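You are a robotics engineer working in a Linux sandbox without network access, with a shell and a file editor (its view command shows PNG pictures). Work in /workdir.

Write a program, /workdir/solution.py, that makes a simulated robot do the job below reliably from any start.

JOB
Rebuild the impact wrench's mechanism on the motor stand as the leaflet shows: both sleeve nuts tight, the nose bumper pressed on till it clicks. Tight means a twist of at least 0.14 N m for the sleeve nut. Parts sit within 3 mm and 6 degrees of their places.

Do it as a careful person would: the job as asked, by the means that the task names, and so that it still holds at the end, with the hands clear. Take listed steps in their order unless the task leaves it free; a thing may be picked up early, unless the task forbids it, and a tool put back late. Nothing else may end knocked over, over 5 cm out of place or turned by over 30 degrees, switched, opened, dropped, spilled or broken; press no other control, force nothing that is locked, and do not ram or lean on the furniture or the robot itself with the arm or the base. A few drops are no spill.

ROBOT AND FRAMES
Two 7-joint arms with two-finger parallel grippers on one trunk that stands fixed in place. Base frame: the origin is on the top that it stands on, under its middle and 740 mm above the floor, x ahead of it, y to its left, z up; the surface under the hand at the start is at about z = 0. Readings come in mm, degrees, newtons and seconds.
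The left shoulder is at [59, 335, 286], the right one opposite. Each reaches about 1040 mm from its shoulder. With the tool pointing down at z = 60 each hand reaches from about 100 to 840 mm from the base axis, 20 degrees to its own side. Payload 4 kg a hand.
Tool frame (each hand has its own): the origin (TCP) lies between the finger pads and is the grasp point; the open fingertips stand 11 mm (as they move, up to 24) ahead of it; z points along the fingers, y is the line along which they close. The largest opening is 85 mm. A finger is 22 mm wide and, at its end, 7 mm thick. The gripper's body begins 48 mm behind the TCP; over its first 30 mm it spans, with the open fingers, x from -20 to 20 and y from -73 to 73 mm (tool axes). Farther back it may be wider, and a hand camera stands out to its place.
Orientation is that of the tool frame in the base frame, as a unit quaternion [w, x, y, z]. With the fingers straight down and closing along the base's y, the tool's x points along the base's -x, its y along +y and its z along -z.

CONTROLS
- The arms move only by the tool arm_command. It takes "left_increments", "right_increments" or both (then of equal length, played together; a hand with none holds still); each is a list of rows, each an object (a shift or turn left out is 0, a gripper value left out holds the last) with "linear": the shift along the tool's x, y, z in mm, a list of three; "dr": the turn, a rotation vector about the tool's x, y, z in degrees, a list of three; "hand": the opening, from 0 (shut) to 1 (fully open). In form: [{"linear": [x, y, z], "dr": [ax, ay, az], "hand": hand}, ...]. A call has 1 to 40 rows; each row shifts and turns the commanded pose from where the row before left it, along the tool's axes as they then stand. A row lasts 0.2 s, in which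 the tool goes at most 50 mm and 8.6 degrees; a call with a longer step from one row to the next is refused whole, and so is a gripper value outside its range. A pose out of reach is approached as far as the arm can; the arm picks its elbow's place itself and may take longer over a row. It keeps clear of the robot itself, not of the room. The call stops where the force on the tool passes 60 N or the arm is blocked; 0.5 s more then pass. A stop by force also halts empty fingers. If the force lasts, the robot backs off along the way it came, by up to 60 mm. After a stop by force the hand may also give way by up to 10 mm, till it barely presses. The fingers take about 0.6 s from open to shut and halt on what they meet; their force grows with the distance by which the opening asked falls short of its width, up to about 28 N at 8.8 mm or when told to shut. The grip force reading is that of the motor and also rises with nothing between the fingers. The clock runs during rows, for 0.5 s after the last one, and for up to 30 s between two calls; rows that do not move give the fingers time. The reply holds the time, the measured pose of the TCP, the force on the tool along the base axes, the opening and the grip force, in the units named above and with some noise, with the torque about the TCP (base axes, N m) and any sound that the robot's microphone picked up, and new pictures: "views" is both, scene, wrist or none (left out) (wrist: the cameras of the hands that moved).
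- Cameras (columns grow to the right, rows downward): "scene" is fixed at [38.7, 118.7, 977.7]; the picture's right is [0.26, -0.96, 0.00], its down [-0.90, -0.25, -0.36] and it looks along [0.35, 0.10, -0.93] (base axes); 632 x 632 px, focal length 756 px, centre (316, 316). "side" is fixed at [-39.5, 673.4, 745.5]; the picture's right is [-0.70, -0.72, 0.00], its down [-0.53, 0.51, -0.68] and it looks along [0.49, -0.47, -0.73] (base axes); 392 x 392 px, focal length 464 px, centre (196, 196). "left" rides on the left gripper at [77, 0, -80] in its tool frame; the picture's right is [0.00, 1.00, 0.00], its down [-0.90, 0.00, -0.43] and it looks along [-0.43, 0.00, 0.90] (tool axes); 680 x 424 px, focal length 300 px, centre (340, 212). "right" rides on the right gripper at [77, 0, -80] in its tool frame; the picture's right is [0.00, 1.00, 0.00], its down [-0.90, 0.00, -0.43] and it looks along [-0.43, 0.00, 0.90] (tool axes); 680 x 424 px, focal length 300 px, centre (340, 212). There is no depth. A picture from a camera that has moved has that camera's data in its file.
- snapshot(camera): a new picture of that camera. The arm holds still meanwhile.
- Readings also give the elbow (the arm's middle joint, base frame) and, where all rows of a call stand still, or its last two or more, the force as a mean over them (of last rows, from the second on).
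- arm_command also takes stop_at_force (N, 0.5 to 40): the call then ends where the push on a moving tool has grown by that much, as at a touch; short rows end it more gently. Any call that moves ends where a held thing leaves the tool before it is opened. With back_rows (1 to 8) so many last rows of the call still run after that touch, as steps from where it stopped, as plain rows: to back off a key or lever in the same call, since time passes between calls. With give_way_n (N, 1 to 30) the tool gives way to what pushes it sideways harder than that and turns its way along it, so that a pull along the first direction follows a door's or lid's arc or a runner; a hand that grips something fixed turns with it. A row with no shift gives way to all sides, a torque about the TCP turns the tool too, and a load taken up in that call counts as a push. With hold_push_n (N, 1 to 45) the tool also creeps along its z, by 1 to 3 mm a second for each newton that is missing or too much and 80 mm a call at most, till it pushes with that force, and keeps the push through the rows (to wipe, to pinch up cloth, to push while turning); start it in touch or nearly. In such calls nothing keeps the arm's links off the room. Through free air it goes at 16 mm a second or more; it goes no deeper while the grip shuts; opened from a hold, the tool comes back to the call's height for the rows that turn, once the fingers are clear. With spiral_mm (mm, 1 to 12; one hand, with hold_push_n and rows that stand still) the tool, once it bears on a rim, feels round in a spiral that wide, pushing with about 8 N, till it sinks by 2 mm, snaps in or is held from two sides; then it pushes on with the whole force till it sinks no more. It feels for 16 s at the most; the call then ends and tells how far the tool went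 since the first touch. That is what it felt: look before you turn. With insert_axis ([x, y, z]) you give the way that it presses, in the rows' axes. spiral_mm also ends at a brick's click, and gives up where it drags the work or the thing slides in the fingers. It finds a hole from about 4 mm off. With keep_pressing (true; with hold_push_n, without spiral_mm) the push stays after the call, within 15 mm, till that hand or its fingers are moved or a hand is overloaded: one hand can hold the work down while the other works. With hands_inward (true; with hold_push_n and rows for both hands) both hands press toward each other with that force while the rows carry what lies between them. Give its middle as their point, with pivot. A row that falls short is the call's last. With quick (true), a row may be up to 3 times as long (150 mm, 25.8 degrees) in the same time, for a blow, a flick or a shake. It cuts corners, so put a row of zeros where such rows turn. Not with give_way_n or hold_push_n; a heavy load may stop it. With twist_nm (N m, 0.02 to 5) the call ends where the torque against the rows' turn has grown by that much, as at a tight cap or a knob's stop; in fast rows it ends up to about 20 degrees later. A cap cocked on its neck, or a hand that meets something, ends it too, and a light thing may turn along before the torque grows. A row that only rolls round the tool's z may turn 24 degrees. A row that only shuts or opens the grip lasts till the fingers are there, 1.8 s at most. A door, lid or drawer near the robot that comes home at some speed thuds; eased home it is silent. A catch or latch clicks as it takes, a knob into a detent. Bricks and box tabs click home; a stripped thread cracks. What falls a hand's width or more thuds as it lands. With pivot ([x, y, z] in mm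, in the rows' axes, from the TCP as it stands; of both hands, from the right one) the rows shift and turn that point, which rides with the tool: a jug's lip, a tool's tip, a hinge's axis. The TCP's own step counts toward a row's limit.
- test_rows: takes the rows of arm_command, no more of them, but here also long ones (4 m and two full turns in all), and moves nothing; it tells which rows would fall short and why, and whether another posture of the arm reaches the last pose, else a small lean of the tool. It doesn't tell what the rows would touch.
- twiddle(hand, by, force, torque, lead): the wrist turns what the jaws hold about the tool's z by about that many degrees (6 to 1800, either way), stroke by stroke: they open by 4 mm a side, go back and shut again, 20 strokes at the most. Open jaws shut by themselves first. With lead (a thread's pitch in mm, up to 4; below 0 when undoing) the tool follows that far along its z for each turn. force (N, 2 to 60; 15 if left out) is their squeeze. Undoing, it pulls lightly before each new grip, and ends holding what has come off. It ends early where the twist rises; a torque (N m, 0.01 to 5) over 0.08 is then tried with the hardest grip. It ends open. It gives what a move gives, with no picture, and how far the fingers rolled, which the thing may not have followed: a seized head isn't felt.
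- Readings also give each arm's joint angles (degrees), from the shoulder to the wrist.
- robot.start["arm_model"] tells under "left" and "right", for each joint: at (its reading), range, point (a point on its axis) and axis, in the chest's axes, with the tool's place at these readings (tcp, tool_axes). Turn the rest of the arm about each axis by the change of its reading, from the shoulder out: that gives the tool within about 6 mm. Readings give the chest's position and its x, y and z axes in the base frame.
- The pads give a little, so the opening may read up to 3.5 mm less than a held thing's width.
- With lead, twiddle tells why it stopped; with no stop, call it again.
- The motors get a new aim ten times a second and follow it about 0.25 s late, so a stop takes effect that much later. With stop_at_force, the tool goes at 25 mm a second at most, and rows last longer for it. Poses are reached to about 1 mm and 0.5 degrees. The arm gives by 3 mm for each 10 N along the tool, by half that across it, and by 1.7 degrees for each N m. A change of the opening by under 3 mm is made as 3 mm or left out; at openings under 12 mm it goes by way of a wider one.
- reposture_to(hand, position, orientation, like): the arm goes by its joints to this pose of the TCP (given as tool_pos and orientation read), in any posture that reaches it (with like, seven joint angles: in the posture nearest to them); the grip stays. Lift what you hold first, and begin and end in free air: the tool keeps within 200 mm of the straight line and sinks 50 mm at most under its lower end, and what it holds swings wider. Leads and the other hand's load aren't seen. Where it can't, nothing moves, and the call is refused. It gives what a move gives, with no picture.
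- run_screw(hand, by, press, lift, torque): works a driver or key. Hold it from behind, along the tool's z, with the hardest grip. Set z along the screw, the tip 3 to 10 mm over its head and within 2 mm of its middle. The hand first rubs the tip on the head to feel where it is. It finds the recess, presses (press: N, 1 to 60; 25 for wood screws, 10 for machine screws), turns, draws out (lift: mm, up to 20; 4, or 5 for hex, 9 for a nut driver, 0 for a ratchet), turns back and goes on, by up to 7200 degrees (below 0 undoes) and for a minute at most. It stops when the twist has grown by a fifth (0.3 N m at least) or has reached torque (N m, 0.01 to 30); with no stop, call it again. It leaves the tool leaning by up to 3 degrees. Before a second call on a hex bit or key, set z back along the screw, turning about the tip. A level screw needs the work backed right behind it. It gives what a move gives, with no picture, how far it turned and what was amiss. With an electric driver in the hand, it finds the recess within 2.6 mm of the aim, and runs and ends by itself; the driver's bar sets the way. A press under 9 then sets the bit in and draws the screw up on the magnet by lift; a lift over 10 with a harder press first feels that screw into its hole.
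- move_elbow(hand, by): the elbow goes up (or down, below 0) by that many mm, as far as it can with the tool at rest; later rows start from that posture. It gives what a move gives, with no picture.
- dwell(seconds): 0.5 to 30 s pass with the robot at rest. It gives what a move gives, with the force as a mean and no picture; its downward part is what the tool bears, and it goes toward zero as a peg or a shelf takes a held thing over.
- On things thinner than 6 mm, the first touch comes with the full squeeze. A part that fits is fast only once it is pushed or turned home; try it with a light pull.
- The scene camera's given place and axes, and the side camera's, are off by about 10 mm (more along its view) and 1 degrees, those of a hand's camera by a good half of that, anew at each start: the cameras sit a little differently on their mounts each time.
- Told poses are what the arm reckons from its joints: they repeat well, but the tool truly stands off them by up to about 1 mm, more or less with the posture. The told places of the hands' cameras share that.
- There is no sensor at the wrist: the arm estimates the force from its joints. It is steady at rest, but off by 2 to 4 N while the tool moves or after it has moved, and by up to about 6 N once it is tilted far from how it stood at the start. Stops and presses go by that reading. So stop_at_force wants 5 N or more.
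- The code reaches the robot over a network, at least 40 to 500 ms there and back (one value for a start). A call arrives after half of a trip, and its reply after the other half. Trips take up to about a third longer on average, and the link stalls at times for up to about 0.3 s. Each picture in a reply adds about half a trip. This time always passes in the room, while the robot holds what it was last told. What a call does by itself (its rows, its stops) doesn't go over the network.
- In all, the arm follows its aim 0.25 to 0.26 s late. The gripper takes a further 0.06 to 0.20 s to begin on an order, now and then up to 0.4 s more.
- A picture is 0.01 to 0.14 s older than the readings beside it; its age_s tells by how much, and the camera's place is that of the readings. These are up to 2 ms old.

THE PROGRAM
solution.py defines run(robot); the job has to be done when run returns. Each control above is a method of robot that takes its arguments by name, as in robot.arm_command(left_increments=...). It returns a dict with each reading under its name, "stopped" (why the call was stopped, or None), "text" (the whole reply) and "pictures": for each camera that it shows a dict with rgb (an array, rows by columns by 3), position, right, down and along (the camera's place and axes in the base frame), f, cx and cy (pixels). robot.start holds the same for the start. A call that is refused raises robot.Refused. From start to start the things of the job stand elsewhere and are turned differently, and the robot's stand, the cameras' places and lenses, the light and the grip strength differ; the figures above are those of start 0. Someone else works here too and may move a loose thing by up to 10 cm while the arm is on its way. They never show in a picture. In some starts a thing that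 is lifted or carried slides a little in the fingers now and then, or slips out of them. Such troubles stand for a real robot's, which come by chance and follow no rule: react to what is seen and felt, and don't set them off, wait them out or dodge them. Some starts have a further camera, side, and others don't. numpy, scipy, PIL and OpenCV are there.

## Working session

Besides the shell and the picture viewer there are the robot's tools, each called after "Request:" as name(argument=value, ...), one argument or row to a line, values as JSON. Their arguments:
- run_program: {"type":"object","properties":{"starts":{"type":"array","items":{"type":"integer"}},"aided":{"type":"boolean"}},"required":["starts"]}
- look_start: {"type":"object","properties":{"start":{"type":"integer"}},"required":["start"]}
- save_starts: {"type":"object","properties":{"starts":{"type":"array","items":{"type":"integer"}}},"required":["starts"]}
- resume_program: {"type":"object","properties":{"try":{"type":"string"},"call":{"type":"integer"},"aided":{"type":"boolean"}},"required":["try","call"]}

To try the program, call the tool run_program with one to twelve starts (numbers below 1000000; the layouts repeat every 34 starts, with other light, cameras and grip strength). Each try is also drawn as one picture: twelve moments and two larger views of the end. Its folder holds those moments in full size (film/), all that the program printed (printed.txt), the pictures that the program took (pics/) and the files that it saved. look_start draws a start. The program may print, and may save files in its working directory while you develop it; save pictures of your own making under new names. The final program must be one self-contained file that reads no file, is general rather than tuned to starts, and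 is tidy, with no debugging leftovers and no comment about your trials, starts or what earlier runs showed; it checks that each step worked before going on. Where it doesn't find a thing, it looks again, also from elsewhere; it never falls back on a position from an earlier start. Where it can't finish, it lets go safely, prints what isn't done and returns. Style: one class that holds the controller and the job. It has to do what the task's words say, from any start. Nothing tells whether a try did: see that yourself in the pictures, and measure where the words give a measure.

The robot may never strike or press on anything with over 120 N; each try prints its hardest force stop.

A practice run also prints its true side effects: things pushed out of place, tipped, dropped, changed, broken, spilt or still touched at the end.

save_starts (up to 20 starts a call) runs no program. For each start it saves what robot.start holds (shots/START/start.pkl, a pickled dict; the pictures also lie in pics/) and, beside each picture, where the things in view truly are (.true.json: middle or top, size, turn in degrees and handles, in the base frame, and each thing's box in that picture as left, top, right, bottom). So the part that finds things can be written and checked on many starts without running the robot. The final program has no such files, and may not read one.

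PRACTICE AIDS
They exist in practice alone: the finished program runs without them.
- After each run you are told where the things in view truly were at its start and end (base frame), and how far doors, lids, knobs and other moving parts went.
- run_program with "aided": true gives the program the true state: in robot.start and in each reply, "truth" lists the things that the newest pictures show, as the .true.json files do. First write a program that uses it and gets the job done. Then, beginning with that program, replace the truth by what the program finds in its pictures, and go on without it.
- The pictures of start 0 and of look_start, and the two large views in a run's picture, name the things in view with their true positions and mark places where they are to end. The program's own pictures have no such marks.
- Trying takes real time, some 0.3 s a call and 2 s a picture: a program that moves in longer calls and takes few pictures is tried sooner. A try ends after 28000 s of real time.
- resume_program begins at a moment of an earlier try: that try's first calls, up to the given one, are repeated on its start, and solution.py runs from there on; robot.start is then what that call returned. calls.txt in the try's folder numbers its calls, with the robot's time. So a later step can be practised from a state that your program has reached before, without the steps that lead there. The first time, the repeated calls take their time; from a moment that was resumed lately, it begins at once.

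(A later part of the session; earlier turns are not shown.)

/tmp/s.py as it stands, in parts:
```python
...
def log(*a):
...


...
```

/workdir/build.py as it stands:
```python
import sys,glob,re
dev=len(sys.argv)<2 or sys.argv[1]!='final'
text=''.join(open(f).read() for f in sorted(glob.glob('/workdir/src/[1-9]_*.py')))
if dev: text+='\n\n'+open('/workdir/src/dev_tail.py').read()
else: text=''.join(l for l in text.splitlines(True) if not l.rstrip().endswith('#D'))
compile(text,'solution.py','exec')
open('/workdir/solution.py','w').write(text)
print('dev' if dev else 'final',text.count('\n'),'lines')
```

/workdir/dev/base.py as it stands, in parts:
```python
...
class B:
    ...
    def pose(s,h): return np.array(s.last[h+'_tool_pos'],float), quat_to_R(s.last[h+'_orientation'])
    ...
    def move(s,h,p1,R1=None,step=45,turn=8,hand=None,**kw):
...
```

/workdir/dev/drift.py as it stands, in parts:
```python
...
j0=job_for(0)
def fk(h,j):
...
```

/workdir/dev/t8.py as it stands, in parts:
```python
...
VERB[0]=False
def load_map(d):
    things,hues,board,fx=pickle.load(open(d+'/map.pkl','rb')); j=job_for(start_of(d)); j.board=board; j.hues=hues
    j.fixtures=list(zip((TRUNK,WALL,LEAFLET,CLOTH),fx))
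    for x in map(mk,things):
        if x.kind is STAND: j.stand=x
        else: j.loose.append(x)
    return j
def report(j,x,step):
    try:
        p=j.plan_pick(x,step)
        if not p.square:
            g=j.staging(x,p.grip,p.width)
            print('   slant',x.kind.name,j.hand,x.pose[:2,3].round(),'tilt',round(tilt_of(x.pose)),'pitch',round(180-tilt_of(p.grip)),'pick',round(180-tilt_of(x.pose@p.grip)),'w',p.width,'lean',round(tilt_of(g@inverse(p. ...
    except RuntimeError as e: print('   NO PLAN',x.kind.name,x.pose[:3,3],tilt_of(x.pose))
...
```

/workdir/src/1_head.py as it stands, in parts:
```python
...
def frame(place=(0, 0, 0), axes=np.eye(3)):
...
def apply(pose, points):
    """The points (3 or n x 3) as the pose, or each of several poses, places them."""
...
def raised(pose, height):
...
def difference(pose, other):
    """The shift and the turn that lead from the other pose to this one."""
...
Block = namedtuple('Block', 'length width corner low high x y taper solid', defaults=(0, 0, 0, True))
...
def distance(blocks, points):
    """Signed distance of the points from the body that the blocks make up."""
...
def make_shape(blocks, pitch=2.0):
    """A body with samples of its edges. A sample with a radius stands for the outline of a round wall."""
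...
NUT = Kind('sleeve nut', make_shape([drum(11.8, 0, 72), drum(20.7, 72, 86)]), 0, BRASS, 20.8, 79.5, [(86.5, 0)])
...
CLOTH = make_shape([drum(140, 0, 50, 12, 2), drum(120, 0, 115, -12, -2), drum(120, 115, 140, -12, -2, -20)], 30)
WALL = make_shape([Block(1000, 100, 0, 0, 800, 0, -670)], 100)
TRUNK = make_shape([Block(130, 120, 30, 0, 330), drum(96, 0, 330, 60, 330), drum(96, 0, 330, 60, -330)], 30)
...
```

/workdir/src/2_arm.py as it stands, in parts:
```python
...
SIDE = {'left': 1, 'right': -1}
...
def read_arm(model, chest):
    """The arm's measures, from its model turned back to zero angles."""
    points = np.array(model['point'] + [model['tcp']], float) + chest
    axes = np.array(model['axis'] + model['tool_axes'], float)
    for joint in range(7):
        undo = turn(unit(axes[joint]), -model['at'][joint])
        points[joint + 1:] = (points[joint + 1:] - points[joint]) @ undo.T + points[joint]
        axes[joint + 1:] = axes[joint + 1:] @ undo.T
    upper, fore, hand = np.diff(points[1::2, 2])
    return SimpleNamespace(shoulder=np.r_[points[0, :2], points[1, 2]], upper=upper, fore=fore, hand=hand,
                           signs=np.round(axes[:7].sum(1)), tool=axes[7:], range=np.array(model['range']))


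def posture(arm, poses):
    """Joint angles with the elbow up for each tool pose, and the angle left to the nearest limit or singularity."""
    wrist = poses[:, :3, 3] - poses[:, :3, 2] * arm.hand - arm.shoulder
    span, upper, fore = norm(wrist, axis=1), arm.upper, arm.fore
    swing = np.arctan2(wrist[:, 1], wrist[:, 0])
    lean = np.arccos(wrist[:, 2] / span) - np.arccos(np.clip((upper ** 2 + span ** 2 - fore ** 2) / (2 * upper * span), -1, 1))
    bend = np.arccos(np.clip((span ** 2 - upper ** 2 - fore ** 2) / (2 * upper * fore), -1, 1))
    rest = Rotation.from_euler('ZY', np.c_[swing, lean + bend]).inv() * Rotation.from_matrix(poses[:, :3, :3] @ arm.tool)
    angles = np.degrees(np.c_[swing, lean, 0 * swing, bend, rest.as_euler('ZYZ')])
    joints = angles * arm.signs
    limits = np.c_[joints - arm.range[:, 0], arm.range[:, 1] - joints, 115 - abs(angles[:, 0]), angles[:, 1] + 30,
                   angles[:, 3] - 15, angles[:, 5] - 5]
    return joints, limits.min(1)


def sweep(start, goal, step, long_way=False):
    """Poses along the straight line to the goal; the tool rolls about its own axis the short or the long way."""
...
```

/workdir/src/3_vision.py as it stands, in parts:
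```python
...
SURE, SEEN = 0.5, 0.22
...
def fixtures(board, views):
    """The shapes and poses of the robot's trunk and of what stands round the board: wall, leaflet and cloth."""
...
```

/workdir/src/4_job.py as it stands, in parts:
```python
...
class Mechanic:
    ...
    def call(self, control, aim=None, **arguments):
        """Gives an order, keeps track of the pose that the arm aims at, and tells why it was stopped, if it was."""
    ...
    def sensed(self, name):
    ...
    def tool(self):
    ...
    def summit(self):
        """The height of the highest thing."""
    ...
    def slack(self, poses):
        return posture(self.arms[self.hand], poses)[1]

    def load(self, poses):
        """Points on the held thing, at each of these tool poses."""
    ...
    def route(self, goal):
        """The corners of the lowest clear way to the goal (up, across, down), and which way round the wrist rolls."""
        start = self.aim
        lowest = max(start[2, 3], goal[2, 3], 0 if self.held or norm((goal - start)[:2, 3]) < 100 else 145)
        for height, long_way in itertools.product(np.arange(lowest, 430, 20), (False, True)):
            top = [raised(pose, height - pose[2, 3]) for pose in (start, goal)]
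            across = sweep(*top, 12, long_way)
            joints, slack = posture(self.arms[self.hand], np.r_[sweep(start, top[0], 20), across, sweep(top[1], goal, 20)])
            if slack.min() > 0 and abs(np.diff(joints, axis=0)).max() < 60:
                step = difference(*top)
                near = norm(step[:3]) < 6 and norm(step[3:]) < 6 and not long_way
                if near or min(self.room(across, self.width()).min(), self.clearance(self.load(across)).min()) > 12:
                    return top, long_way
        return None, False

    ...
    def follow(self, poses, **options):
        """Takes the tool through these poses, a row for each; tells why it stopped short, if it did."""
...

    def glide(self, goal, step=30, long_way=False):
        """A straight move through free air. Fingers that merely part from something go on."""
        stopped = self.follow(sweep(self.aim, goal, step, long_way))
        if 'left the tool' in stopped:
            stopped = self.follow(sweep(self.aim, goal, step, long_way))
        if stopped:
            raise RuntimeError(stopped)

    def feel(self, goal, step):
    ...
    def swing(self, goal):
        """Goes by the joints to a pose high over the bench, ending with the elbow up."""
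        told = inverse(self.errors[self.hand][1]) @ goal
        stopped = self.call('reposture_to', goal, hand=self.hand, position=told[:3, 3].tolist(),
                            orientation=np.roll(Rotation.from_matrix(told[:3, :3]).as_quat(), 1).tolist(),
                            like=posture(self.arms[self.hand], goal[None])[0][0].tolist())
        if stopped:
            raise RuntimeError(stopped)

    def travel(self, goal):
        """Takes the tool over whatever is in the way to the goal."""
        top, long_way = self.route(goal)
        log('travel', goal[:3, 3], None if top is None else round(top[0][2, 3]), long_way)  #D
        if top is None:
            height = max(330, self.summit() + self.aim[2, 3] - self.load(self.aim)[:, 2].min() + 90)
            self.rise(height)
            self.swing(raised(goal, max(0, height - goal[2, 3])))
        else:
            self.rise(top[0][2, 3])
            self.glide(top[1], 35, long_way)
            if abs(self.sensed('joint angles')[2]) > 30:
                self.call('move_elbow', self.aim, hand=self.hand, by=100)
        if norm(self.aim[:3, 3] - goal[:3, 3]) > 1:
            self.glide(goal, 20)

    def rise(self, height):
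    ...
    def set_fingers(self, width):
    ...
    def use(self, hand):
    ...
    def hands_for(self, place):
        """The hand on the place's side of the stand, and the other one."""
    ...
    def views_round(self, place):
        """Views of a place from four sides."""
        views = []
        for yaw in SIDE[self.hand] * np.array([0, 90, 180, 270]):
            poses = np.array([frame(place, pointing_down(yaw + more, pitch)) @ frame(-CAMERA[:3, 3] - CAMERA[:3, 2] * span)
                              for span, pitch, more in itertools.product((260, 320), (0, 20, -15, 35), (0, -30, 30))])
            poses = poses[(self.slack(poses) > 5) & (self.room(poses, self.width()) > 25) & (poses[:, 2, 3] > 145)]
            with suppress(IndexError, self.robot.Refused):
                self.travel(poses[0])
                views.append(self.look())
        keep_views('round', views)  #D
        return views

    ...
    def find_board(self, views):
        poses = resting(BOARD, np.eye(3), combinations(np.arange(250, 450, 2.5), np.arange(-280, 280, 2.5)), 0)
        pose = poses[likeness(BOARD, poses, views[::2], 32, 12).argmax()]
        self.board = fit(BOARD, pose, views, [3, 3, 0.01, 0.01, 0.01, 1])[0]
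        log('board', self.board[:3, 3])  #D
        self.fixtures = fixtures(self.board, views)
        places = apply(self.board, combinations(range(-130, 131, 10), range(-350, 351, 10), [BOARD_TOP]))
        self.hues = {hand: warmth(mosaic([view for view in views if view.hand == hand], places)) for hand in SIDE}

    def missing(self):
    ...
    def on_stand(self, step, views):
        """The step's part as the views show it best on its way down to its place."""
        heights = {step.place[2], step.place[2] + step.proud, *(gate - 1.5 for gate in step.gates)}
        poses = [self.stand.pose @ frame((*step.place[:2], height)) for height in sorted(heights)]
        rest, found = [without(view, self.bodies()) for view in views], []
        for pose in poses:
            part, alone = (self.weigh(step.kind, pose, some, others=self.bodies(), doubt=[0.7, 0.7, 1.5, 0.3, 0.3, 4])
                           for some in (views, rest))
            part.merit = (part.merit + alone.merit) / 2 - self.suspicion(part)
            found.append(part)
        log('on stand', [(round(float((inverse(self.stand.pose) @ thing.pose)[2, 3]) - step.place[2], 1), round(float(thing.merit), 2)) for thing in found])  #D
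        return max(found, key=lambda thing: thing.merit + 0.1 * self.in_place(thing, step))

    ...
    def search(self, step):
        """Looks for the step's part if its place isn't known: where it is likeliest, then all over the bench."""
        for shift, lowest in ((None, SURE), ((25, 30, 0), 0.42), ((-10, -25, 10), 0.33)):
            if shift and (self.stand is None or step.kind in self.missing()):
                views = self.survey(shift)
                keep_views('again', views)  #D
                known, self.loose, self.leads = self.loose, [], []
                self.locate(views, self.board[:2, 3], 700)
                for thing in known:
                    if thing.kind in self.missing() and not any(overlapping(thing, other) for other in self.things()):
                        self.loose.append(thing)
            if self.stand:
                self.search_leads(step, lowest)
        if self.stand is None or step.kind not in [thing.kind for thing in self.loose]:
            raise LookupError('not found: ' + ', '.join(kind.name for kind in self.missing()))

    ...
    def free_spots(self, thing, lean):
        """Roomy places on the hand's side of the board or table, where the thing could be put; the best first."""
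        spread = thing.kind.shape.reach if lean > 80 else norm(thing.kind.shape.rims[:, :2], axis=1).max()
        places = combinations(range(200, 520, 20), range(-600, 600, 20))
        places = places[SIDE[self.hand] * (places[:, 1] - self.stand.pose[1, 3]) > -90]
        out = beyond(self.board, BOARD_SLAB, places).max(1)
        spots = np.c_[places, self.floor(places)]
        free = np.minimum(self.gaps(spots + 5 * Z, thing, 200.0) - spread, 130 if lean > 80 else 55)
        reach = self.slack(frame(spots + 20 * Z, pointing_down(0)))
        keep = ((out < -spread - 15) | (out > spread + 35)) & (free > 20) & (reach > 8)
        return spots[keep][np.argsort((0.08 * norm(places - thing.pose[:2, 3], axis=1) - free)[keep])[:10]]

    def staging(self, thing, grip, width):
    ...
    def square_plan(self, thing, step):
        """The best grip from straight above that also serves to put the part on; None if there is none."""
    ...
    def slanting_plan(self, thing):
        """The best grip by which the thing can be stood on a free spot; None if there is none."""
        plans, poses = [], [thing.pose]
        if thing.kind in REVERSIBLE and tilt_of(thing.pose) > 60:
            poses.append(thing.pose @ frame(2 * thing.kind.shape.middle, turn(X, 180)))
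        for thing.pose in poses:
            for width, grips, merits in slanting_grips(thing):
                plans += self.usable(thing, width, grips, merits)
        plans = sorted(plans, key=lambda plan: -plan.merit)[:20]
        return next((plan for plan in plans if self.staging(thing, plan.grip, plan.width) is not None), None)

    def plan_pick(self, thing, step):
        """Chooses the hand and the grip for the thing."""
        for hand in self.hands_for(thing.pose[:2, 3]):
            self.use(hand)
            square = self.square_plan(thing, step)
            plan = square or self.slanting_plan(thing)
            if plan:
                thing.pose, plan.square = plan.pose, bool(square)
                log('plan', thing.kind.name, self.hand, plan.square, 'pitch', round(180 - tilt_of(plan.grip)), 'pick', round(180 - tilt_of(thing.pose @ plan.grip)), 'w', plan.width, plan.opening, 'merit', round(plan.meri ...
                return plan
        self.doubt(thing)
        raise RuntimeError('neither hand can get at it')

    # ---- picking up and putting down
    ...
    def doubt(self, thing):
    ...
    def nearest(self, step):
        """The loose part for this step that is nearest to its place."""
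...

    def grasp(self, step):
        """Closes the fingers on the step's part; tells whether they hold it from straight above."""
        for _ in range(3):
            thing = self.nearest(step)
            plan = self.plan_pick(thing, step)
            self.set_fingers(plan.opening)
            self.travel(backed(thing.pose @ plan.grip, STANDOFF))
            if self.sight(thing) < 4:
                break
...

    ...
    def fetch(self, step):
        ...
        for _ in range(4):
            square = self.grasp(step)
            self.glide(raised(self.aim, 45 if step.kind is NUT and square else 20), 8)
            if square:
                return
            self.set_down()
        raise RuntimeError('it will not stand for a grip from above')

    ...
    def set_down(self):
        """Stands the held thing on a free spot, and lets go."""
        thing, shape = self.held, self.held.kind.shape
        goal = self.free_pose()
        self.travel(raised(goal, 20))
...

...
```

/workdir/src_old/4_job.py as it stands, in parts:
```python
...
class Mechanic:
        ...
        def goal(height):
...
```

```bash
cd /workdir && cat >> dev/drift.py <<'EOF'
print('----')
out=[]
for f in sorted(glob.glob('/workdir/runs/01[4-9]*/log.txt')):
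    prev={}
    for l in open(f):
        m=re.match(r'   > (\S+) (.) (\S+) (\d+) .* j \[(.*?)\]',l)
        if m:
            h={'l':'left','r':'right'}[m[2]]; j=np.array([float(x) for x in m[5].split(',')]); a=j0.arms[h]
            if m[3]=='move_el':
                e,w,r=fk(h,j); pose=frame(w+r.apply(Z*a.hand),r.as_matrix()@a.tool.T); jn=posture(a,pose[None])[0][0]
                en=fk(h,jn)[0]; e0=fk(h,prev[h][0])[0]
                e2,w2,r2=fk(h,(jn+prev[h][0])/2); dev=w2+r2.apply(Z*a.hand)-pose[:3,3]
                out.append((norm(e0-en),norm(e-en),en[2]-e0[2],en[2]-e[2],float(m[1])-prev[h][1],*dev))
            prev[h]=(j,float(m[1]))
out=np.array(out); print(out[np.argsort(out[:,0])][::8].round(1))
EOF
python3 dev/drift.py | sed -n '/----/,$p'; for s in $(seq 0 33); do python3 - <<EOF
import json,glob
T={}
for f in glob.glob('/workdir/shots/$s/pics/*.true.json'):
    for t in json.load(open(f))['things']: T[t['name']]=t
print($s,[(k[:12],[round(v) for v in t['centre']]) for k,t in T.items() if 'stand' in k or 'board' in k or 'shirt' in k],end='; ')
EOF
done
```

```text
----
[[  13.3   13.3    0.2    0.2    1.2   -0.2    0.2   -0.8]
 [  32.4   32.4    1.4    1.4    1.    -0.9   -0.6   -1.1]
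 [  43.4   17.7    6.     1.     1.6  -97.3 -148.2  387.6]
 [  47.1   47.1    3.8    3.8    0.9    3.2   -1.4   -0.6]
 [  50.4   50.4    3.9    3.9    1.1   -0.3   -0.7   -4. ]
 [  54.2   54.2    4.5    4.5    1.2   -0.3   -0.8   -4.5]
 [  56.3   54.6    4.2    4.2    1.1   -1.4    3.7   -3.1]
 [  58.8   20.9    8.     0.7    1.5    1.    -0.2   -5.7]
 [  60.8   30.6    3.9    1.5    1.8   -0.7   -2.4   -1.3]
 [  62.9   24.5    6.6    1.1    1.8   -2.5   -4.2   -7.4]
 [  65.1   24.2    5.     0.9    1.9   -4.5   -1.5   -5.7]
 [  68.3   36.4    5.7    1.9    1.7   -2.4   -1.8   -3.5]
 [  70.4   52.4    9.7    5.5    1.3  -23.7  -45.6  294.4]
 [  78.3   45.2    9.1    3.2    1.4  -10.     5.5   -7.2]
 [  84.5   57.6    9.1    5.4    1.3   -4.9   -0.    -3.5]
 [  90.1   31.7   23.     2.3    1.6   -3.2    2.2  -10.9]
 [  93.3   69.9   12.5    7.2    1.2   -9.     2.4   -8.4]
 [  96.9   44.    14.9    3.7    1.8  -34.9  -31.5  240.5]
 [ 105.8   56.9   19.7    5.     1.5   -3.     5.1   -1.8]
 [ 114.6   62.8   19.6    6.3    1.6   -6.6   13.2  -11.6]
 [ 122.6   66.7   20.9    7.1    1.6   -9.5    7.7   -9.9]
 [ 138.2   48.    28.9    3.6    1.9  -25.7   -3.   -13.5]
 [ 156.1   81.4   34.5    9.9    1.9  -20.5  -24.8  -13.7]
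 [ 220.3   30.4   62.8    1.2    3.   -17.4  -44.6   80.4]]
0 [('motor stand', [369, 150, 57])]; 1 [('motor stand', [285, 88, 57])]; 2 [('motor stand', [381, -36, 57])]; 3 [('motor stand', [347, 192, 57])]; 4 [('motor stand', [381, 164, 57])]; 5 [('motor stand', [420, 47, 57])]; 6 [('motor stand', [366, -33, 57])]; 7 [('motor stand', [356, 143, 57])]; 8 [('motor stand', [406, 43, 57])]; 9 [('motor stand', [381, -36, 57])]; 10 [('motor stand', [381, -136, 57])]; 11 [('motor stand', [342, -27, 57])]; 12 [('motor stand', [334, 149, 57])]; 13 [('motor stand', [396, -38, 57])]; 14 [('motor stand', [347, 144, 57])]; 15 [('motor stand', [399, 129, 57])]; 16 [('motor stand', [310, 138, 57])]; 17 [('motor stand', [361, 71, 57])]; 18 [('motor stand', [381, 114, 57])]; 19 [('motor stand', [359, 54, 57])]; 20 [('motor stand', [381, 164, 57])]; 21 [('motor stand', [381, -136, 57])]; 22 [('motor stand', [381, 164, 57])]; 23 [('motor stand', [381, -36, 57])]; 24 [('motor stand', [326, -27, 57])]; 25 [('motor stand', [381, 64, 57])]; 26 [('motor stand', [367, 33, 57])]; 27 [('motor stand', [381, -136, 57])]; 28 [('motor stand', [401, 192, 57])]; 29 [('motor stand', [291, 63, 57])]; 30 [('motor stand', [388, 153, 57])]; 31 [('motor stand', [360, 139, 57])]; 32 [('motor stand', [362, -63, 57])]; 33 [('motor stand', [398, -66, 57])]; 
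```

```bash
cd /workdir && cp -r src src_b && python3 - <<'EOF'
import re
def sub(path, old, new, count=1):
    t=open(path).read(); assert t.count(old)>=1,(path,old); assert count!=1 or t.count(old)==1,(old,t.count(old)); open(path,'w').write(t.replace(old,new))
A,J,H='src/2_arm.py','src/4_job.py','src/1_head.py'
sub(H,"WALL = make_shape([Block(1000, 100, 0, 0, 800, 0, -670)], 100)","WALL_FACE = -620\nWALL = make_shape([Block(1000, 100, 0, 0, 800, 0, WALL_FACE - 50)], 100)")
sub(A,"""    return SimpleNamespace(shoulder=np.r_[points[0, :2], points[1, 2]], upper=upper, fore=fore, hand=hand,
                           signs=np.round(axes[:7].sum(1)), tool=axes[7:], range=np.array(model['range']))
""","""    return SimpleNamespace(shoulder=np.r_[points[0, :2], points[1, 2]], upper=upper, fore=fore, hand=hand, wall=-np.inf,
                           signs=np.round(axes[:7].sum(1)), tool=axes[7:], range=np.array(model['range']))
""")
sub(A,'''    """Joint angles with the elbow up for each tool pose, and the angle left to the nearest limit or singularity."""''',
'''    """For each tool pose, with the elbow up: the joint angles, the slack (the angle left to the nearest limit,
    singularity or wall) and the elbow's distance from the wall."""''')
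sub(A,"""    limits = np.c_[joints - arm.range[:, 0], arm.range[:, 1] - joints, 115 - abs(angles[:, 0]), angles[:, 1] + 30,
                   angles[:, 3] - 15, angles[:, 5] - 5]
    return joints, limits.min(1)
""","""    gap = arm.shoulder[1] + upper * np.sin(lean) * np.sin(swing) - arm.wall
    limits = np.c_[joints - arm.range[:, 0], arm.range[:, 1] - joints, 115 - abs(angles[:, 0]), angles[:, 1] + 30,
                   angles[:, 3] - 15, angles[:, 5] - 5, (gap - 85) / 2]
    return SimpleNamespace(joints=joints, slack=limits.min(1), gap=gap)
""")
sub(J,"        return posture(self.arms[self.hand], poses)[1]\n","        return posture(self.arms[self.hand], poses).slack\n")
sub(J,"""            joints, slack = posture(self.arms[self.hand], np.r_[sweep(start, top[0], 20), across, sweep(top[1], goal, 20)])
            if slack.min() > 0 and abs(np.diff(joints, axis=0)).max() < 60:
""","""            arm = posture(self.arms[self.hand], np.r_[sweep(start, top[0], 20), across, sweep(top[1], goal, 20)])
            if arm.slack.min() > 0 and abs(np.diff(arm.joints, axis=0)).max() < 60:
""")
sub(J,"like=posture(self.arms[self.hand], goal[None])[0][0].tolist())","like=posture(self.arms[self.hand], goal[None]).joints[0].tolist())")
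sub(J,'''    def glide(self, goal, step=30, long_way=False):
        """A straight move through free air. Fingers that merely part from something go on."""
        stopped = self.follow(sweep(self.aim, goal, step, long_way))
        if 'left the tool' in stopped:
            stopped = self.follow(sweep(self.aim, goal, step, long_way))
        if stopped:
            raise RuntimeError(stopped)
''','''    def glide(self, goal, step=30):
        """A straight move through free air. Fingers that merely part from something go on."""
        stopped = self.follow(sweep(self.aim, goal, step))
        if 'left the tool' in stopped:
            stopped = self.follow(sweep(self.aim, goal, step))
        if stopped:
            raise RuntimeError(stopped)

    def cross(self, goal, step, long_way=False):
        """Glides in stretches, as the elbow strays on the way. Gives up where that nears the wall; tells whether it got there."""
        arm, poses = self.arms[self.hand], sweep(self.aim, goal, step, long_way)
        stray = 6 + 0.8 * norm(apply(poses[0], -Z * arm.hand) - apply(self.aim, -Z * arm.hand))
        while len(poses) and norm(difference(goal, self.aim)) > 1:
            count = int(np.clip((self.sensed('elbow')[1] - arm.wall - 70) / stray, 1, 20))
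            self.glide(poses[:count][-1], step)
            poses = poses[count:]
            if self.sensed('elbow')[1] - arm.wall < min(125, posture(arm, self.aim[None]).gap[0] - 25):
                log('elbow', self.sensed('elbow')[1] - arm.wall, posture(arm, self.aim[None]).gap[0])  #D
                return False
        return True
''')
sub(J,'''        if top is None:
            height = max(330, self.summit() + self.aim[2, 3] - self.load(self.aim)[:, 2].min() + 90)
            self.rise(height)
            self.swing(raised(goal, max(0, height - goal[2, 3])))
        else:
            self.rise(top[0][2, 3])
            self.glide(top[1], 35, long_way)
            if abs(self.sensed('joint angles')[2]) > 30:
                self.call('move_elbow', self.aim, hand=self.hand, by=100)
        if norm(self.aim[:3, 3] - goal[:3, 3]) > 1:
            self.glide(goal, 20)
''','''        if top is not None:
            self.rise(top[0][2, 3])
            if self.cross(top[1], 35, long_way):
                if abs(self.sensed('joint angles')[2]) > 30:
                    self.call('move_elbow', self.aim, hand=self.hand, by=100)
                if self.cross(goal, 20):
                    return
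        height = max(330, self.summit() + self.aim[2, 3] - self.load(self.aim)[:, 2].min() + 90)
        self.rise(height)
        self.swing(raised(goal, max(0, height - goal[2, 3])))
        self.glide(goal, 20)
''')
sub(J,"""        self.fixtures = fixtures(self.board, views)
""","""        self.fixtures = fixtures(self.board, views)
        for arm in self.arms.values():
            arm.wall = self.board[1, 3] + WALL_FACE
""")
sub(J,"((None, SURE), ((25, 30, 0), 0.42), ((-10, -25, 10), 0.33))","((None, SURE), ((25, -10, 0), 0.42), ((-10, -35, 10), 0.33))")
sub(J,"""        for yaw in SIDE[self.hand] * np.array([0, 90, 180, 270]):
""","""        for yaw in SIDE[self.hand] * (np.array([0, 90, 180, 270]) + 35 * len(self.doubted) % 90):
""")
sub(J,"""        return spots[keep][np.argsort((0.08 * norm(places - thing.pose[:2, 3], axis=1) - free)[keep])[:10]]
""","""        costs = 0.08 * norm(places - thing.pose[:2, 3], axis=1) + 40 * (out > 0) - free
        return spots[keep][np.argsort(costs[keep])[:10]]
""")
sub(J,"""        for thing.pose in poses:
""","""        for pose in poses:
            thing.pose = pose
""")
sub(J,'''    def plan_pick(self, thing, step):
        """Chooses the hand and the grip for the thing."""
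        for hand in self.hands_for(thing.pose[:2, 3]):
            self.use(hand)
            square = self.square_plan(thing, step)
''','''    def plan_pick(self, thing, step):
        """Chooses the hand and the grip for the thing, to do the step or else to put it down; None if there is none."""
        for hand in self.hands_for(thing.pose[:2, 3]):
            self.use(hand)
            square = step and self.square_plan(thing, step)
''')
sub(J,"""                return plan
        self.doubt(thing)
        raise RuntimeError('neither hand can get at it')
""","""                return plan
        return None
""")
sub(J,'''    def grasp(self, step):
        """Closes the fingers on the step's part; tells whether they hold it from straight above."""
        for _ in range(3):
            thing = self.nearest(step)
            plan = self.plan_pick(thing, step)
            self.set_fingers(plan.opening)
''','''    def make_room(self, thing):
        """Moves the nearest thing that lies close by this one to a free spot; tells whether there was one to move."""
        near = [(distance(other.kind.shape.blocks, apply(inverse(other.pose) @ thing.pose, thing.kind.shape.rims)).min(), other)
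                for other in self.loose if other is not thing]
        for gap, other in sorted(near, key=lambda entry: entry[0]):
            if gap < 35 and self.plan_pick(other, None):
                log('make room', other.kind.name, gap)  #D
                self.grasp(other)
                self.set_down()
                return True
        return False

    def grasp(self, thing, step=None):
        """Closes the fingers on the thing; tells whether they hold it from straight above, as the step needs."""
        for _ in range(3):
            plan = self.plan_pick(thing, step) or (step and self.make_room(thing) and self.plan_pick(thing, step))
            if not plan:
                self.doubt(thing)
                raise RuntimeError('neither hand can get at it')
            self.set_fingers(plan.opening)
''')
sub(J,'''            square = self.grasp(step)
            self.glide(raised(self.aim, 45 if step.kind is NUT and square else 20), 8)
            if square:
                return
            self.set_down()
''','''            if self.grasp(self.nearest(step), step):
                self.glide(raised(self.aim, 45 if step.kind is NUT else 20), 8)
                return
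            self.set_down()
''')
sub(J,'''        """Stands the held thing on a free spot, and lets go."""
        thing, shape = self.held, self.held.kind.shape
''','''        """Lifts the held thing, stands it on a free spot and lets go."""
        thing, shape = self.held, self.held.kind.shape
        self.glide(raised(self.aim, 20), 8)
''')
sub(J,"""            self.grasp(step)
        if self.held:""","""            self.grasp(part, step)
        if self.held:""")
EOF
python3 build.py; sed -i 's/        p=j.plan_pick(x,step)/        p=j.plan_pick(x,step)\n        if p is None: raise RuntimeError/' dev/t8.py; ls runs/*/map.pkl | wc -l; cat dev/t17.py
```

```text
dev 1598 lines
18
import sys; sys.argv[1:1]=['lib']
exec(open('/workdir/dev/t8.py').read())
j=load_map('/workdir/runs/017_start10'); x=[t for t in j.loose if t.kind is ANVIL][0]
for _ in range(3):
    t=time.time(); report(j,x,STEPS[9]); p=j.plan_pick(x,STEPS[9]); print(time.time()-t)
    if p.square: break
    g=j.staging(x,p.grip,p.width); x.pose=g@inverse(p.grip); print(x.pose[:3,3],tilt_of(x.pose))
    if tilt_of(x.pose)<80: break
```

```bash
cd /workdir && sed -i 's/^    j.fixtures=list(zip((TRUNK,WALL,LEAFLET,CLOTH),fx))/&\n    for a in j.arms.values(): a.wall=board[1,3]+WALL_FACE/' dev/t8.py && time A=-a timeout 570 python3 dev/t8.py $(ls -d runs/*/map.pkl | xargs -n1 dirname) 2>&1 | cut -c1-150; python3 dev/t17.py
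```

```text
9_start0
   slant planet gear left [295. 245.] tilt 0 pitch 10 pick 10 w 14.9 lean 0 put 10 13.6
   slant planet gear left [238. 343.] tilt 0 pitch 20 pick 20 w 14.9 lean 0 put 20 12.2
   slant planet gear left [146. 383.] tilt 0 pitch 30 pick 30 w 14.9 lean 0 put 30 11.1
   slant spring seat left [264. 394.] tilt 0 pitch 10 pick 10 w 19.8 lean 0 put 10 12.4
   slant bronze bushing right [207.  -3.] tilt 92 pitch 70 pick 22 w 26 lean 35 put 35 8.0
_start10
Traceback (most recent call last):
  File "/workdir/dev/t8.py", line 24, in <module>
    x=j.nearest(step)
  File "<string>", line 1226, in nearest
ValueError: min() iterable argument is empty
   slant anvil right [ 332. -510.] tilt 97 pitch 130 pick 33 w 18 lean 94 put 36 -21.5
3.1516664028167725
[ 356.03 -458.45   23.47] 94.00000000000003
   slant anvil right [ 356. -458.] tilt 94 pitch 90 pick 4 w 18 lean 94 put 4 9.3
0.902367353439331
[ 338.63 -428.14   23.47] 94.00000000000001
   slant anvil right [ 339. -428.] tilt 94 pitch 60 pick 34 w 18 lean 8 put 52 12.5
0.9283394813537598
[ 401.22 -423.18   13.52] 8.000000000000027
real	0m11.059s
user	0m12.529s
sys	0m2.151s
```

```bash
cd /workdir && python3 - <<'EOF'
def sub(path, old, new, count=1):
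    t=open(path).read(); assert t.count(old)==1,(old,t.count(old)); open(path,'w').write(t.replace(old,new))
J='src/4_job.py'
sub(J,"""        return spots[keep][np.argsort(costs[keep])[:10]]
""","""        spots = spots[keep][np.argsort(costs[keep])]
        cells = np.unique(spots[:, :2] // 60, axis=0, return_index=True)[1]
        return spots[np.sort(cells)[:12]]
""")
EOF
python3 build.py; python3 dev/t17.py;  sed -i 's/^        x=j.nearest(step)$/        if step.kind not in [t.kind for t in j.loose]: print("   missing",step.kind.name); continue\n        x=j.nearest(step)/' dev/t8.py;  time timeout 570 python3 dev/t8.py $(ls -d runs/*/map.pkl | xargs -n1 dirname) 2>&1 | cut -c1-150
```

```text
dev 1600 lines
   slant anvil right [ 332. -510.] tilt 97 pitch 130 pick 33 w 18 lean 94 put 36 -21.5
3.1122467517852783
[ 356.03 -458.45   23.47] 94.00000000000003
   slant anvil right [ 356. -458.] tilt 94 pitch 90 pick 4 w 18 lean 22 put 68 9.3
0.8141119480133057
[276.71 -51.43  16.1 ] 21.99999999999998
9_start0
   slant bronze bushing right [207.  -3.] tilt 92 pitch 70 pick 22 w 26 lean 35 put 35 8.0
_start10
   missing anvil
   slant nose bumper right [ 214. -314.] tilt 20 pitch 40 pick 20 w 42 lean 8 put 32 11.7
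0_start1
   slant nose bumper right [ 195. -296.] tilt 39 pitch 60 pick 31 w 42 lean 8 put 52 7.0
_start11
   slant planet gear left [314. 348.] tilt 90 pitch 60 pick 30 w 14.9 lean 35 put 25 3.7
_start13
   slant nose bumper right [ 309. -396.] tilt 35 pitch 40 pick 5 w 42 lean 8 put 32 11.4
_start14
   slant anvil right [202.  -0.] tilt 96 pitch 100 pick 4 w 18 lean 94 put 6 -14.5
_start17
   slant planet gear left [204. 410.] tilt 90 pitch 50 pick 40 w 14.9 lean 35 put 15 4.3
   slant nose bumper right [ 344. -252.] tilt 24 pitch 30 pick 15 w 42 lean 0 put 30 13.2
_start22
   slant impact hammer left [523. 417.] tilt 15 pitch 0 pick 15 w 46 lean 0 put 0 15.0
   slant nose bumper right [212. 117.] tilt 18 pitch 0 pick 18 w 42 lean 0 put 0 14.9
_start29
   slant anvil right [ 196. -314.] tilt 97 pitch 130 pick 33 w 18 lean 94 put 36 -20.3
   slant bronze bushing right [ 170. -114.] tilt 40 pitch 50 pick 10 w 26 lean 0 put 50 11.4
0_start3
   slant anvil right [ 215. -141.] tilt 19 pitch 20 pick 5 w 18 lean 0 put 20 13.8
_start32
   slant spring seat left [334. 327.] tilt 31 pitch 0 pick 31 w 19.8 lean 0 put 0 10.8
_start15
4_start2
_start24
_start27
4_start4
_start10
   missing sun gear
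   missing planet gear
   missing planet gear
   missing planet gear
   missing ring gear
   missing cam shaft
   missing spring seat
   missing hammer spring
   missing impact hammer
   slant anvil right [ 332. -510.] tilt 97 pitch 130 pick 33 w 18 lean 94 put 36 -21.5
   slant nose bumper right [ 213. -314.] tilt 20 pitch 40 pick 20 w 42 lean 8 put 32 11.7
_start14
   slant anvil right [202.  -0.] tilt 96 pitch 100 pick 4 w 18 lean 94 put 6 -14.5
real	0m26.558s
user	0m28.255s
sys	0m5.570s
```

Request:
run_program(
  starts=[10,29,3,17],
  aided=true,
)

```text
start 10: the program ran to its end; ended at 1215 s after 643 calls; force stops 0; side effects: none; picture: runs/020_start10/film.png
truly, at the start (base frame, mm): motor stand middle [381.0, -136.0, 57.0], turned -90.0 degrees; sun gear middle [283.0, 64.0, 18.0], turned -150.0 degrees; planet gear middle [177.0, 34.0, 6.0], turned 141.0 degrees; planet gear middle [236.0, 125.0, 18.0], turned -127.0 degrees; planet gear middle [374.0, 272.0, 6.0], turned -51.0 degrees; ring gear middle [358.0, 9.0, 18.0], turned -90.0 degrees; cam shaft middle [358.0, 99.0, 43.0], turned -90.0 degrees; spring seat middle [316.0, 244.0, 7.0], turned 12.0 degrees; hammer spring middle [476.0, -75.0, 23.0], turned 133.0 degrees; impact hammer middle [430.0, 72.0, 26.0], turned 121.0 degrees; square drive anvil middle [315.0, -528.0, 10.0], turned -66.0 degrees; bronze bushing middle [151.0, -174.0, 6.0], turned -36.0 degrees; hammer case middle [450.0, -283.0, 60.0], turned 97.0 degrees; sleeve nut middle [358.0, -276.0, 55.0], turned -90.0 degrees; sleeve nut middle [358.0, -346.0, 55.0], turned -90.0 degrees; nose bumper middle [212.0, -314.0, 13.0], turned 157.0 degrees
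truly, at the end (base frame, mm): motor stand middle [381.0, -135.0, 57.0], turned -90.0 degrees; sun gear middle [381.0, -135.0, 88.0], turned 106.0 degrees; planet gear middle [395.0, -136.0, 88.0], turned -96.0 degrees; planet gear middle [374.0, -123.0, 88.0], turned 98.0 degrees; ring gear middle [380.0, -135.0, 88.0], turned -144.0 degrees; cam shaft middle [381.0, -135.0, 125.0], turned -90.0 degrees; spring seat middle [381.0, -135.0, 106.0], turned -22.0 degrees; hammer spring middle [381.0, -135.0, 115.0], turned 106.0 degrees; impact hammer middle [380.0, -135.0, 140.0], turned -95.0 degrees; square drive anvil middle [478.0, -548.0, 25.0], turned 43.0 degrees; bronze bushing middle [151.0, -174.0, 6.0], turned -36.0 degrees; hammer case middle [450.0, -283.0, 60.0], turned 97.0 degrees; sleeve nut middle [358.0, -276.0, 55.0], turned -90.0 degrees; sleeve nut middle [358.0, -346.0, 55.0], turned -90.0 degrees; nose bumper middle [211.0, -314.0, 13.0], turned 157.0 degrees; teal t-shirt middle [314.0, -651.0, 43.0], its own corners (two of the hem, then the upper outer ends) [[322.0, -746.0, 4.0], [295.0, -641.0, 2.0], [444.0, -731.0, 12.0], [254.0, -721.0, 1.0]], the middle of its top edge [344.0, -537.0, 4.0], 12% lying open
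planet gear: it slipped out of the fingers
planet gear: it is no longer where it was
cam shaft: it slipped out of the fingers
cam shaft: it slipped out of the fingers
spring seat: it slid in the fingers
spring seat: it slipped out of the fingers
impact hammer: it slipped out of the fingers
anvil: stopped in row 4 (right hand): the arm was blocked (forearm on something outside); the commanded pose is now the measured one
anvil: stopped in row 2 (right hand): the arm was blocked (forearm on something outside); the commanded pose is now the measured one
anvil: stopped in row 4 (right hand): the arm was blocked (forearm on something outside); the commanded pose is now the measured one
anvil: stopped in row 2 (right hand): the arm was blocked (forearm on something outside); the commanded pose is now the measured one
anvil: stopped in row 4 (right hand): the arm was blocked (forearm on something outside); the commanded pose is now the measured one
anvil: stopped in row 2 (right hand): the arm was blocked (forearm on something outside); the commanded pose is now the measured one
anvil: stopped in row 5 (right hand): the arm was blocked (forearm on something outside); the commanded pose is now the measured one
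anvil: stopped in row 2 (right hand): the arm was blocked (forearm on something outside); the commanded pose is now the measured one
anvil: stopped in row 2 (right hand): the arm was blocked (forearm on something outside); the commanded pose is now the measured one
anvil: stopped in row 2 (right hand): the arm was blocked (forearm on something outside); the commanded pose is now the measured one
anvil: stopped in row 2 (right hand): the arm was blocked (forearm on something outside); the commanded pose is now the measured one
anvil: stopped in row 4 (right hand): the arm was blocked (forearm on something outside); the commanded pose is now the measured one
while taking the hand away: stopped in row 2 (right hand): the arm was blocked (forearm on something outside); the commanded pose is now the measured one
while taking the hand away: stopped in row 3 (right hand): the arm was blocked; the commanded pose is now the measured one
Not put on: anvil, bronze bushing, hammer case, sleeve nut, sleeve nut, nose bumper

start 29: the program ran to its end; ended at 774 s after 420 calls; force stops 0; side effects: impact anvil is still touched; pressed on wally- with the arm or base; picture: runs/020_start29/film.png
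truly, at the start (base frame, mm): motor stand middle [291.0, 63.0, 57.0], turned 54.0 degrees; sun gear middle [340.0, 403.0, 18.0], turned -59.0 degrees; planet gear middle [183.0, 363.0, 18.0], turned -135.0 degrees; planet gear middle [166.0, 228.0, 6.0], turned -43.0 degrees; planet gear middle [183.0, 317.0, 18.0], turned 84.0 degrees; ring gear middle [279.0, 229.0, 18.0], turned -98.0 degrees; cam shaft middle [423.0, 195.0, 43.0], turned 94.0 degrees; spring seat middle [257.0, 382.0, 19.0], turned 122.0 degrees; hammer spring middle [368.0, 195.0, 23.0], turned 109.0 degrees; impact hammer middle [401.0, 299.0, 26.0], turned -90.0 degrees; square drive anvil middle [178.0, -330.0, 10.0], turned 159.0 degrees; bronze bushing middle [166.0, -114.0, 12.0], turned 67.0 degrees; hammer case middle [396.0, -126.0, 60.0], turned -90.0 degrees; sleeve nut middle [308.0, -76.0, 55.0], turned -90.0 degrees; sleeve nut middle [308.0, -146.0, 55.0], turned -90.0 degrees; nose bumper middle [137.0, 16.0, 7.0], turned -86.0 degrees
truly, at the end (base frame, mm): motor stand middle [291.0, 63.0, 57.0], turned 54.0 degrees; planet gear middle [289.0, 48.0, 88.0], turned 68.0 degrees; planet gear middle [279.0, 72.0, 88.0], turned 7.0 degrees; ring gear middle [291.0, 63.0, 88.0], turned -15.0 degrees; cam shaft middle [291.0, 63.0, 125.0], turned 53.0 degrees; spring seat middle [291.0, 63.0, 106.0], turned -120.0 degrees; hammer spring middle [291.0, 62.0, 115.0], turned 46.0 degrees; impact hammer middle [291.0, 63.0, 140.0], turned 53.0 degrees; square drive anvil middle [477.0, -438.0, 285.0], turned 63.0 degrees; bronze bushing middle [166.0, -114.0, 12.0], turned 67.0 degrees; hammer case middle [396.0, -126.0, 60.0], turned -90.0 degrees; sleeve nut middle [308.0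, -76.0, 55.0], turned -90.0 degrees; sleeve nut middle [308.0, -146.0, 55.0], turned -90.0 degrees; nose bumper middle [137.0, 16.0, 7.0], turned -86.0 degrees; teal t-shirt middle [263.0, -452.0, 44.0], its own corners (two of the hem, then the upper outer ends) [[271.0, -546.0, 3.0], [244.0, -442.0, 2.0], [392.0, -533.0, 12.0], [204.0, -521.0, 1.0]], the middle of its top edge [295.0, -342.0, 4.0], 12% lying open
anvil: stopped in row 2 (right hand): the arm was blocked; the commanded pose is now the measured one
anvil: stopped in row 1 (right hand): the arm was blocked (forearm on something outside); the commanded pose is now the measured one
anvil: stopped in row 1 (right hand): the arm was blocked (forearm on something outside); the commanded pose is now the measured one
anvil: stopped in row 2 (right hand): the arm was blocked (forearm on something outside); the commanded pose is now the measured one
anvil: stopped in row 1 (right hand): the arm was blocked (forearm on something outside); the commanded pose is now the measured one
anvil: stopped in row 1 (right hand): the arm was blocked (forearm on something outside); the commanded pose is now the measured one
anvil: stopped in row 1 (right hand): the arm was blocked (forearm on something outside); the commanded pose is now the measured one
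anvil: stopped in row 3 (right hand): the arm was blocked (forearm on something outside); the commanded pose is now the measured one
anvil: stopped in row 3 (right hand): the arm was blocked; the commanded pose is now the measured one
anvil: stopped in row 2 (right hand): the arm was blocked; the commanded pose is now the measured one
anvil: stopped in row 3 (right hand): the arm was blocked (forearm on something outside); the commanded pose is now the measured one
anvil: stopped in row 1 (right hand): the arm was blocked; the commanded pose is now the measured one
while taking the hand away: stopped in row 1 (right hand): the arm was blocked (forearm on something outside); the commanded pose is now the measured one
while taking the hand away: it found no way there; nothing moved
Not put on: anvil, bronze bushing, hammer case, sleeve nut, sleeve nut, nose bumper

start 3: the program ran to its end; ended at 1189 s after 504 calls; force stops 0; side effects: none; picture: runs/020_start3/film.png
truly, at the start (base frame, mm): motor stand middle [347.0, 192.0, 57.0], turned 2.0 degrees; sun gear middle [187.0, 398.0, 6.0], turned -129.0 degrees; planet gear middle [287.0, 279.0, 18.0], turned 164.0 degrees; planet gear middle [228.0, 358.0, 18.0], turned 123.0 degrees; planet gear middle [203.0, 404.0, 6.0], turned -121.0 degrees; ring gear middle [358.0, 309.0, 18.0], turned -90.0 degrees; cam shaft middle [385.0, 414.0, 43.0], turned -63.0 degrees; spring seat middle [234.0, 445.0, 19.0], turned -4.0 degrees; hammer spring middle [488.0, 285.0, 23.0], turned 41.0 degrees; impact hammer middle [451.0, 399.0, 26.0], turned -90.0 degrees; square drive anvil middle [207.0, -140.0, 31.0], turned -105.0 degrees; bronze bushing middle [344.0, -210.0, 6.0], turned 148.0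 degrees; hammer case middle [445.0, 20.0, 60.0], turned -180.0 degrees; sleeve nut middle [358.0, 24.0, 55.0], turned -90.0 degrees; sleeve nut middle [358.0, -46.0, 55.0], turned -90.0 degrees; nose bumper middle [279.0, -85.0, 19.0], turned -84.0 degrees
truly, at the end (base frame, mm): motor stand middle [347.0, 192.0, 57.0], turned 2.0 degrees; planet gear middle [335.0, 184.0, 88.0], turned 67.0 degrees; planet gear middle [360.0, 186.0, 88.0], turned -149.0 degrees; ring gear middle [347.0, 191.0, 88.0], turned 167.0 degrees; cam shaft middle [347.0, 192.0, 125.0], turned 2.0 degrees; spring seat middle [346.0, 191.0, 106.0], turned -168.0 degrees; hammer spring middle [346.0, 191.0, 115.0], turned 93.0 degrees; impact hammer middle [347.0, 191.0, 140.0], turned 0.0 degrees; square drive anvil middle [347.0, 192.0, 172.0], turned 2.0 degrees; bronze bushing middle [347.0, 192.0, 161.0], turned -123.0 degrees; hammer case middle [347.0, 192.0, 130.0], turned -178.0 degrees; sleeve nut middle [301.0, 190.0, 131.0], turned -113.0 degrees; sleeve nut middle [393.0, 194.0, 131.0], turned -164.0 degrees; nose bumper middle [347.0, 192.0, 173.0], turned -135.0 degrees; teal t-shirt middle [314.0, -352.0, 44.0], its own corners (two of the hem, then the upper outer ends) [[322.0, -446.0, 3.0], [294.0, -341.0, 2.0], [442.0, -433.0, 12.0], [254.0, -421.0, 1.0]], the middle of its top edge [345.0, -242.0, 4.0], 12% lying open
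Done.

start 17: the program ran to its end; ended at 1097 s after 479 calls; force stops 0; side effects: none; picture: runs/020_start17/film.png
truly, at the start (base frame, mm): motor stand middle [361.0, 71.0, 57.0], turned -173.0 degrees; sun gear middle [242.0, 296.0, 18.0], turned -12.0 degrees; planet gear middle [328.0, 409.0, 18.0], turned 124.0 degrees; planet gear middle [210.0, 408.0, 8.0], turned -89.0 degrees; planet gear middle [181.0, 363.0, 6.0], turned -91.0 degrees; ring gear middle [383.0, 243.0, 18.0], turned 164.0 degrees; cam shaft middle [337.0, 322.0, 43.0], turned -67.0 degrees; spring seat middle [335.0, 497.0, 7.0], turned -88.0 degrees; hammer spring middle [454.0, 217.0, 23.0], turned 144.0 degrees; impact hammer middle [485.0, 305.0, 26.0], turned -112.0 degrees; square drive anvil middle [202.0, -102.0, 25.0], turned -179.0 degrees; bronze bushing middle [313.0, -122.0, 18.0], turned 5.0 degrees; hammer case middle [446.0, -76.0, 60.0], turned -90.0 degrees; sleeve nut middle [358.0, -26.0, 55.0], turned -90.0 degrees; sleeve nut middle [358.0, -96.0, 55.0], turned -90.0 degrees; nose bumper middle [344.0, -255.0, 15.0], turned -153.0 degrees
truly, at the end (base frame, mm): motor stand middle [361.0, 71.0, 57.0], turned -173.0 degrees; sun gear middle [361.0, 71.0, 88.0], turned -82.0 degrees; planet gear middle [363.0, 57.0, 88.0], turned -49.0 degrees; planet gear middle [348.0, 77.0, 88.0], turned -80.0 degrees; planet gear middle [373.0, 80.0, 88.0], turned -146.0 degrees; ring gear middle [362.0, 72.0, 88.0], turned 62.0 degrees; cam shaft middle [361.0, 72.0, 125.0], turned -173.0 degrees; spring seat middle [361.0, 72.0, 106.0], turned 175.0 degrees; hammer spring middle [362.0, 73.0, 115.0], turned 143.0 degrees; impact hammer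 middle [361.0, 72.0, 140.0], turned 5.0 degrees; square drive anvil middle [362.0, 71.0, 172.0], turned 8.0 degrees; bronze bushing middle [362.0, 71.0, 161.0], turned 46.0 degrees; hammer case middle [361.0, 71.0, 130.0], turned 7.0 degrees; sleeve nut middle [407.0, 77.0, 131.0], turned 135.0 degrees; sleeve nut middle [316.0, 65.0, 131.0], turned -126.0 degrees; nose bumper middle [361.0, 71.0, 173.0], turned -52.0 degrees
sun gear: the fingers closed on something else
Done.
```

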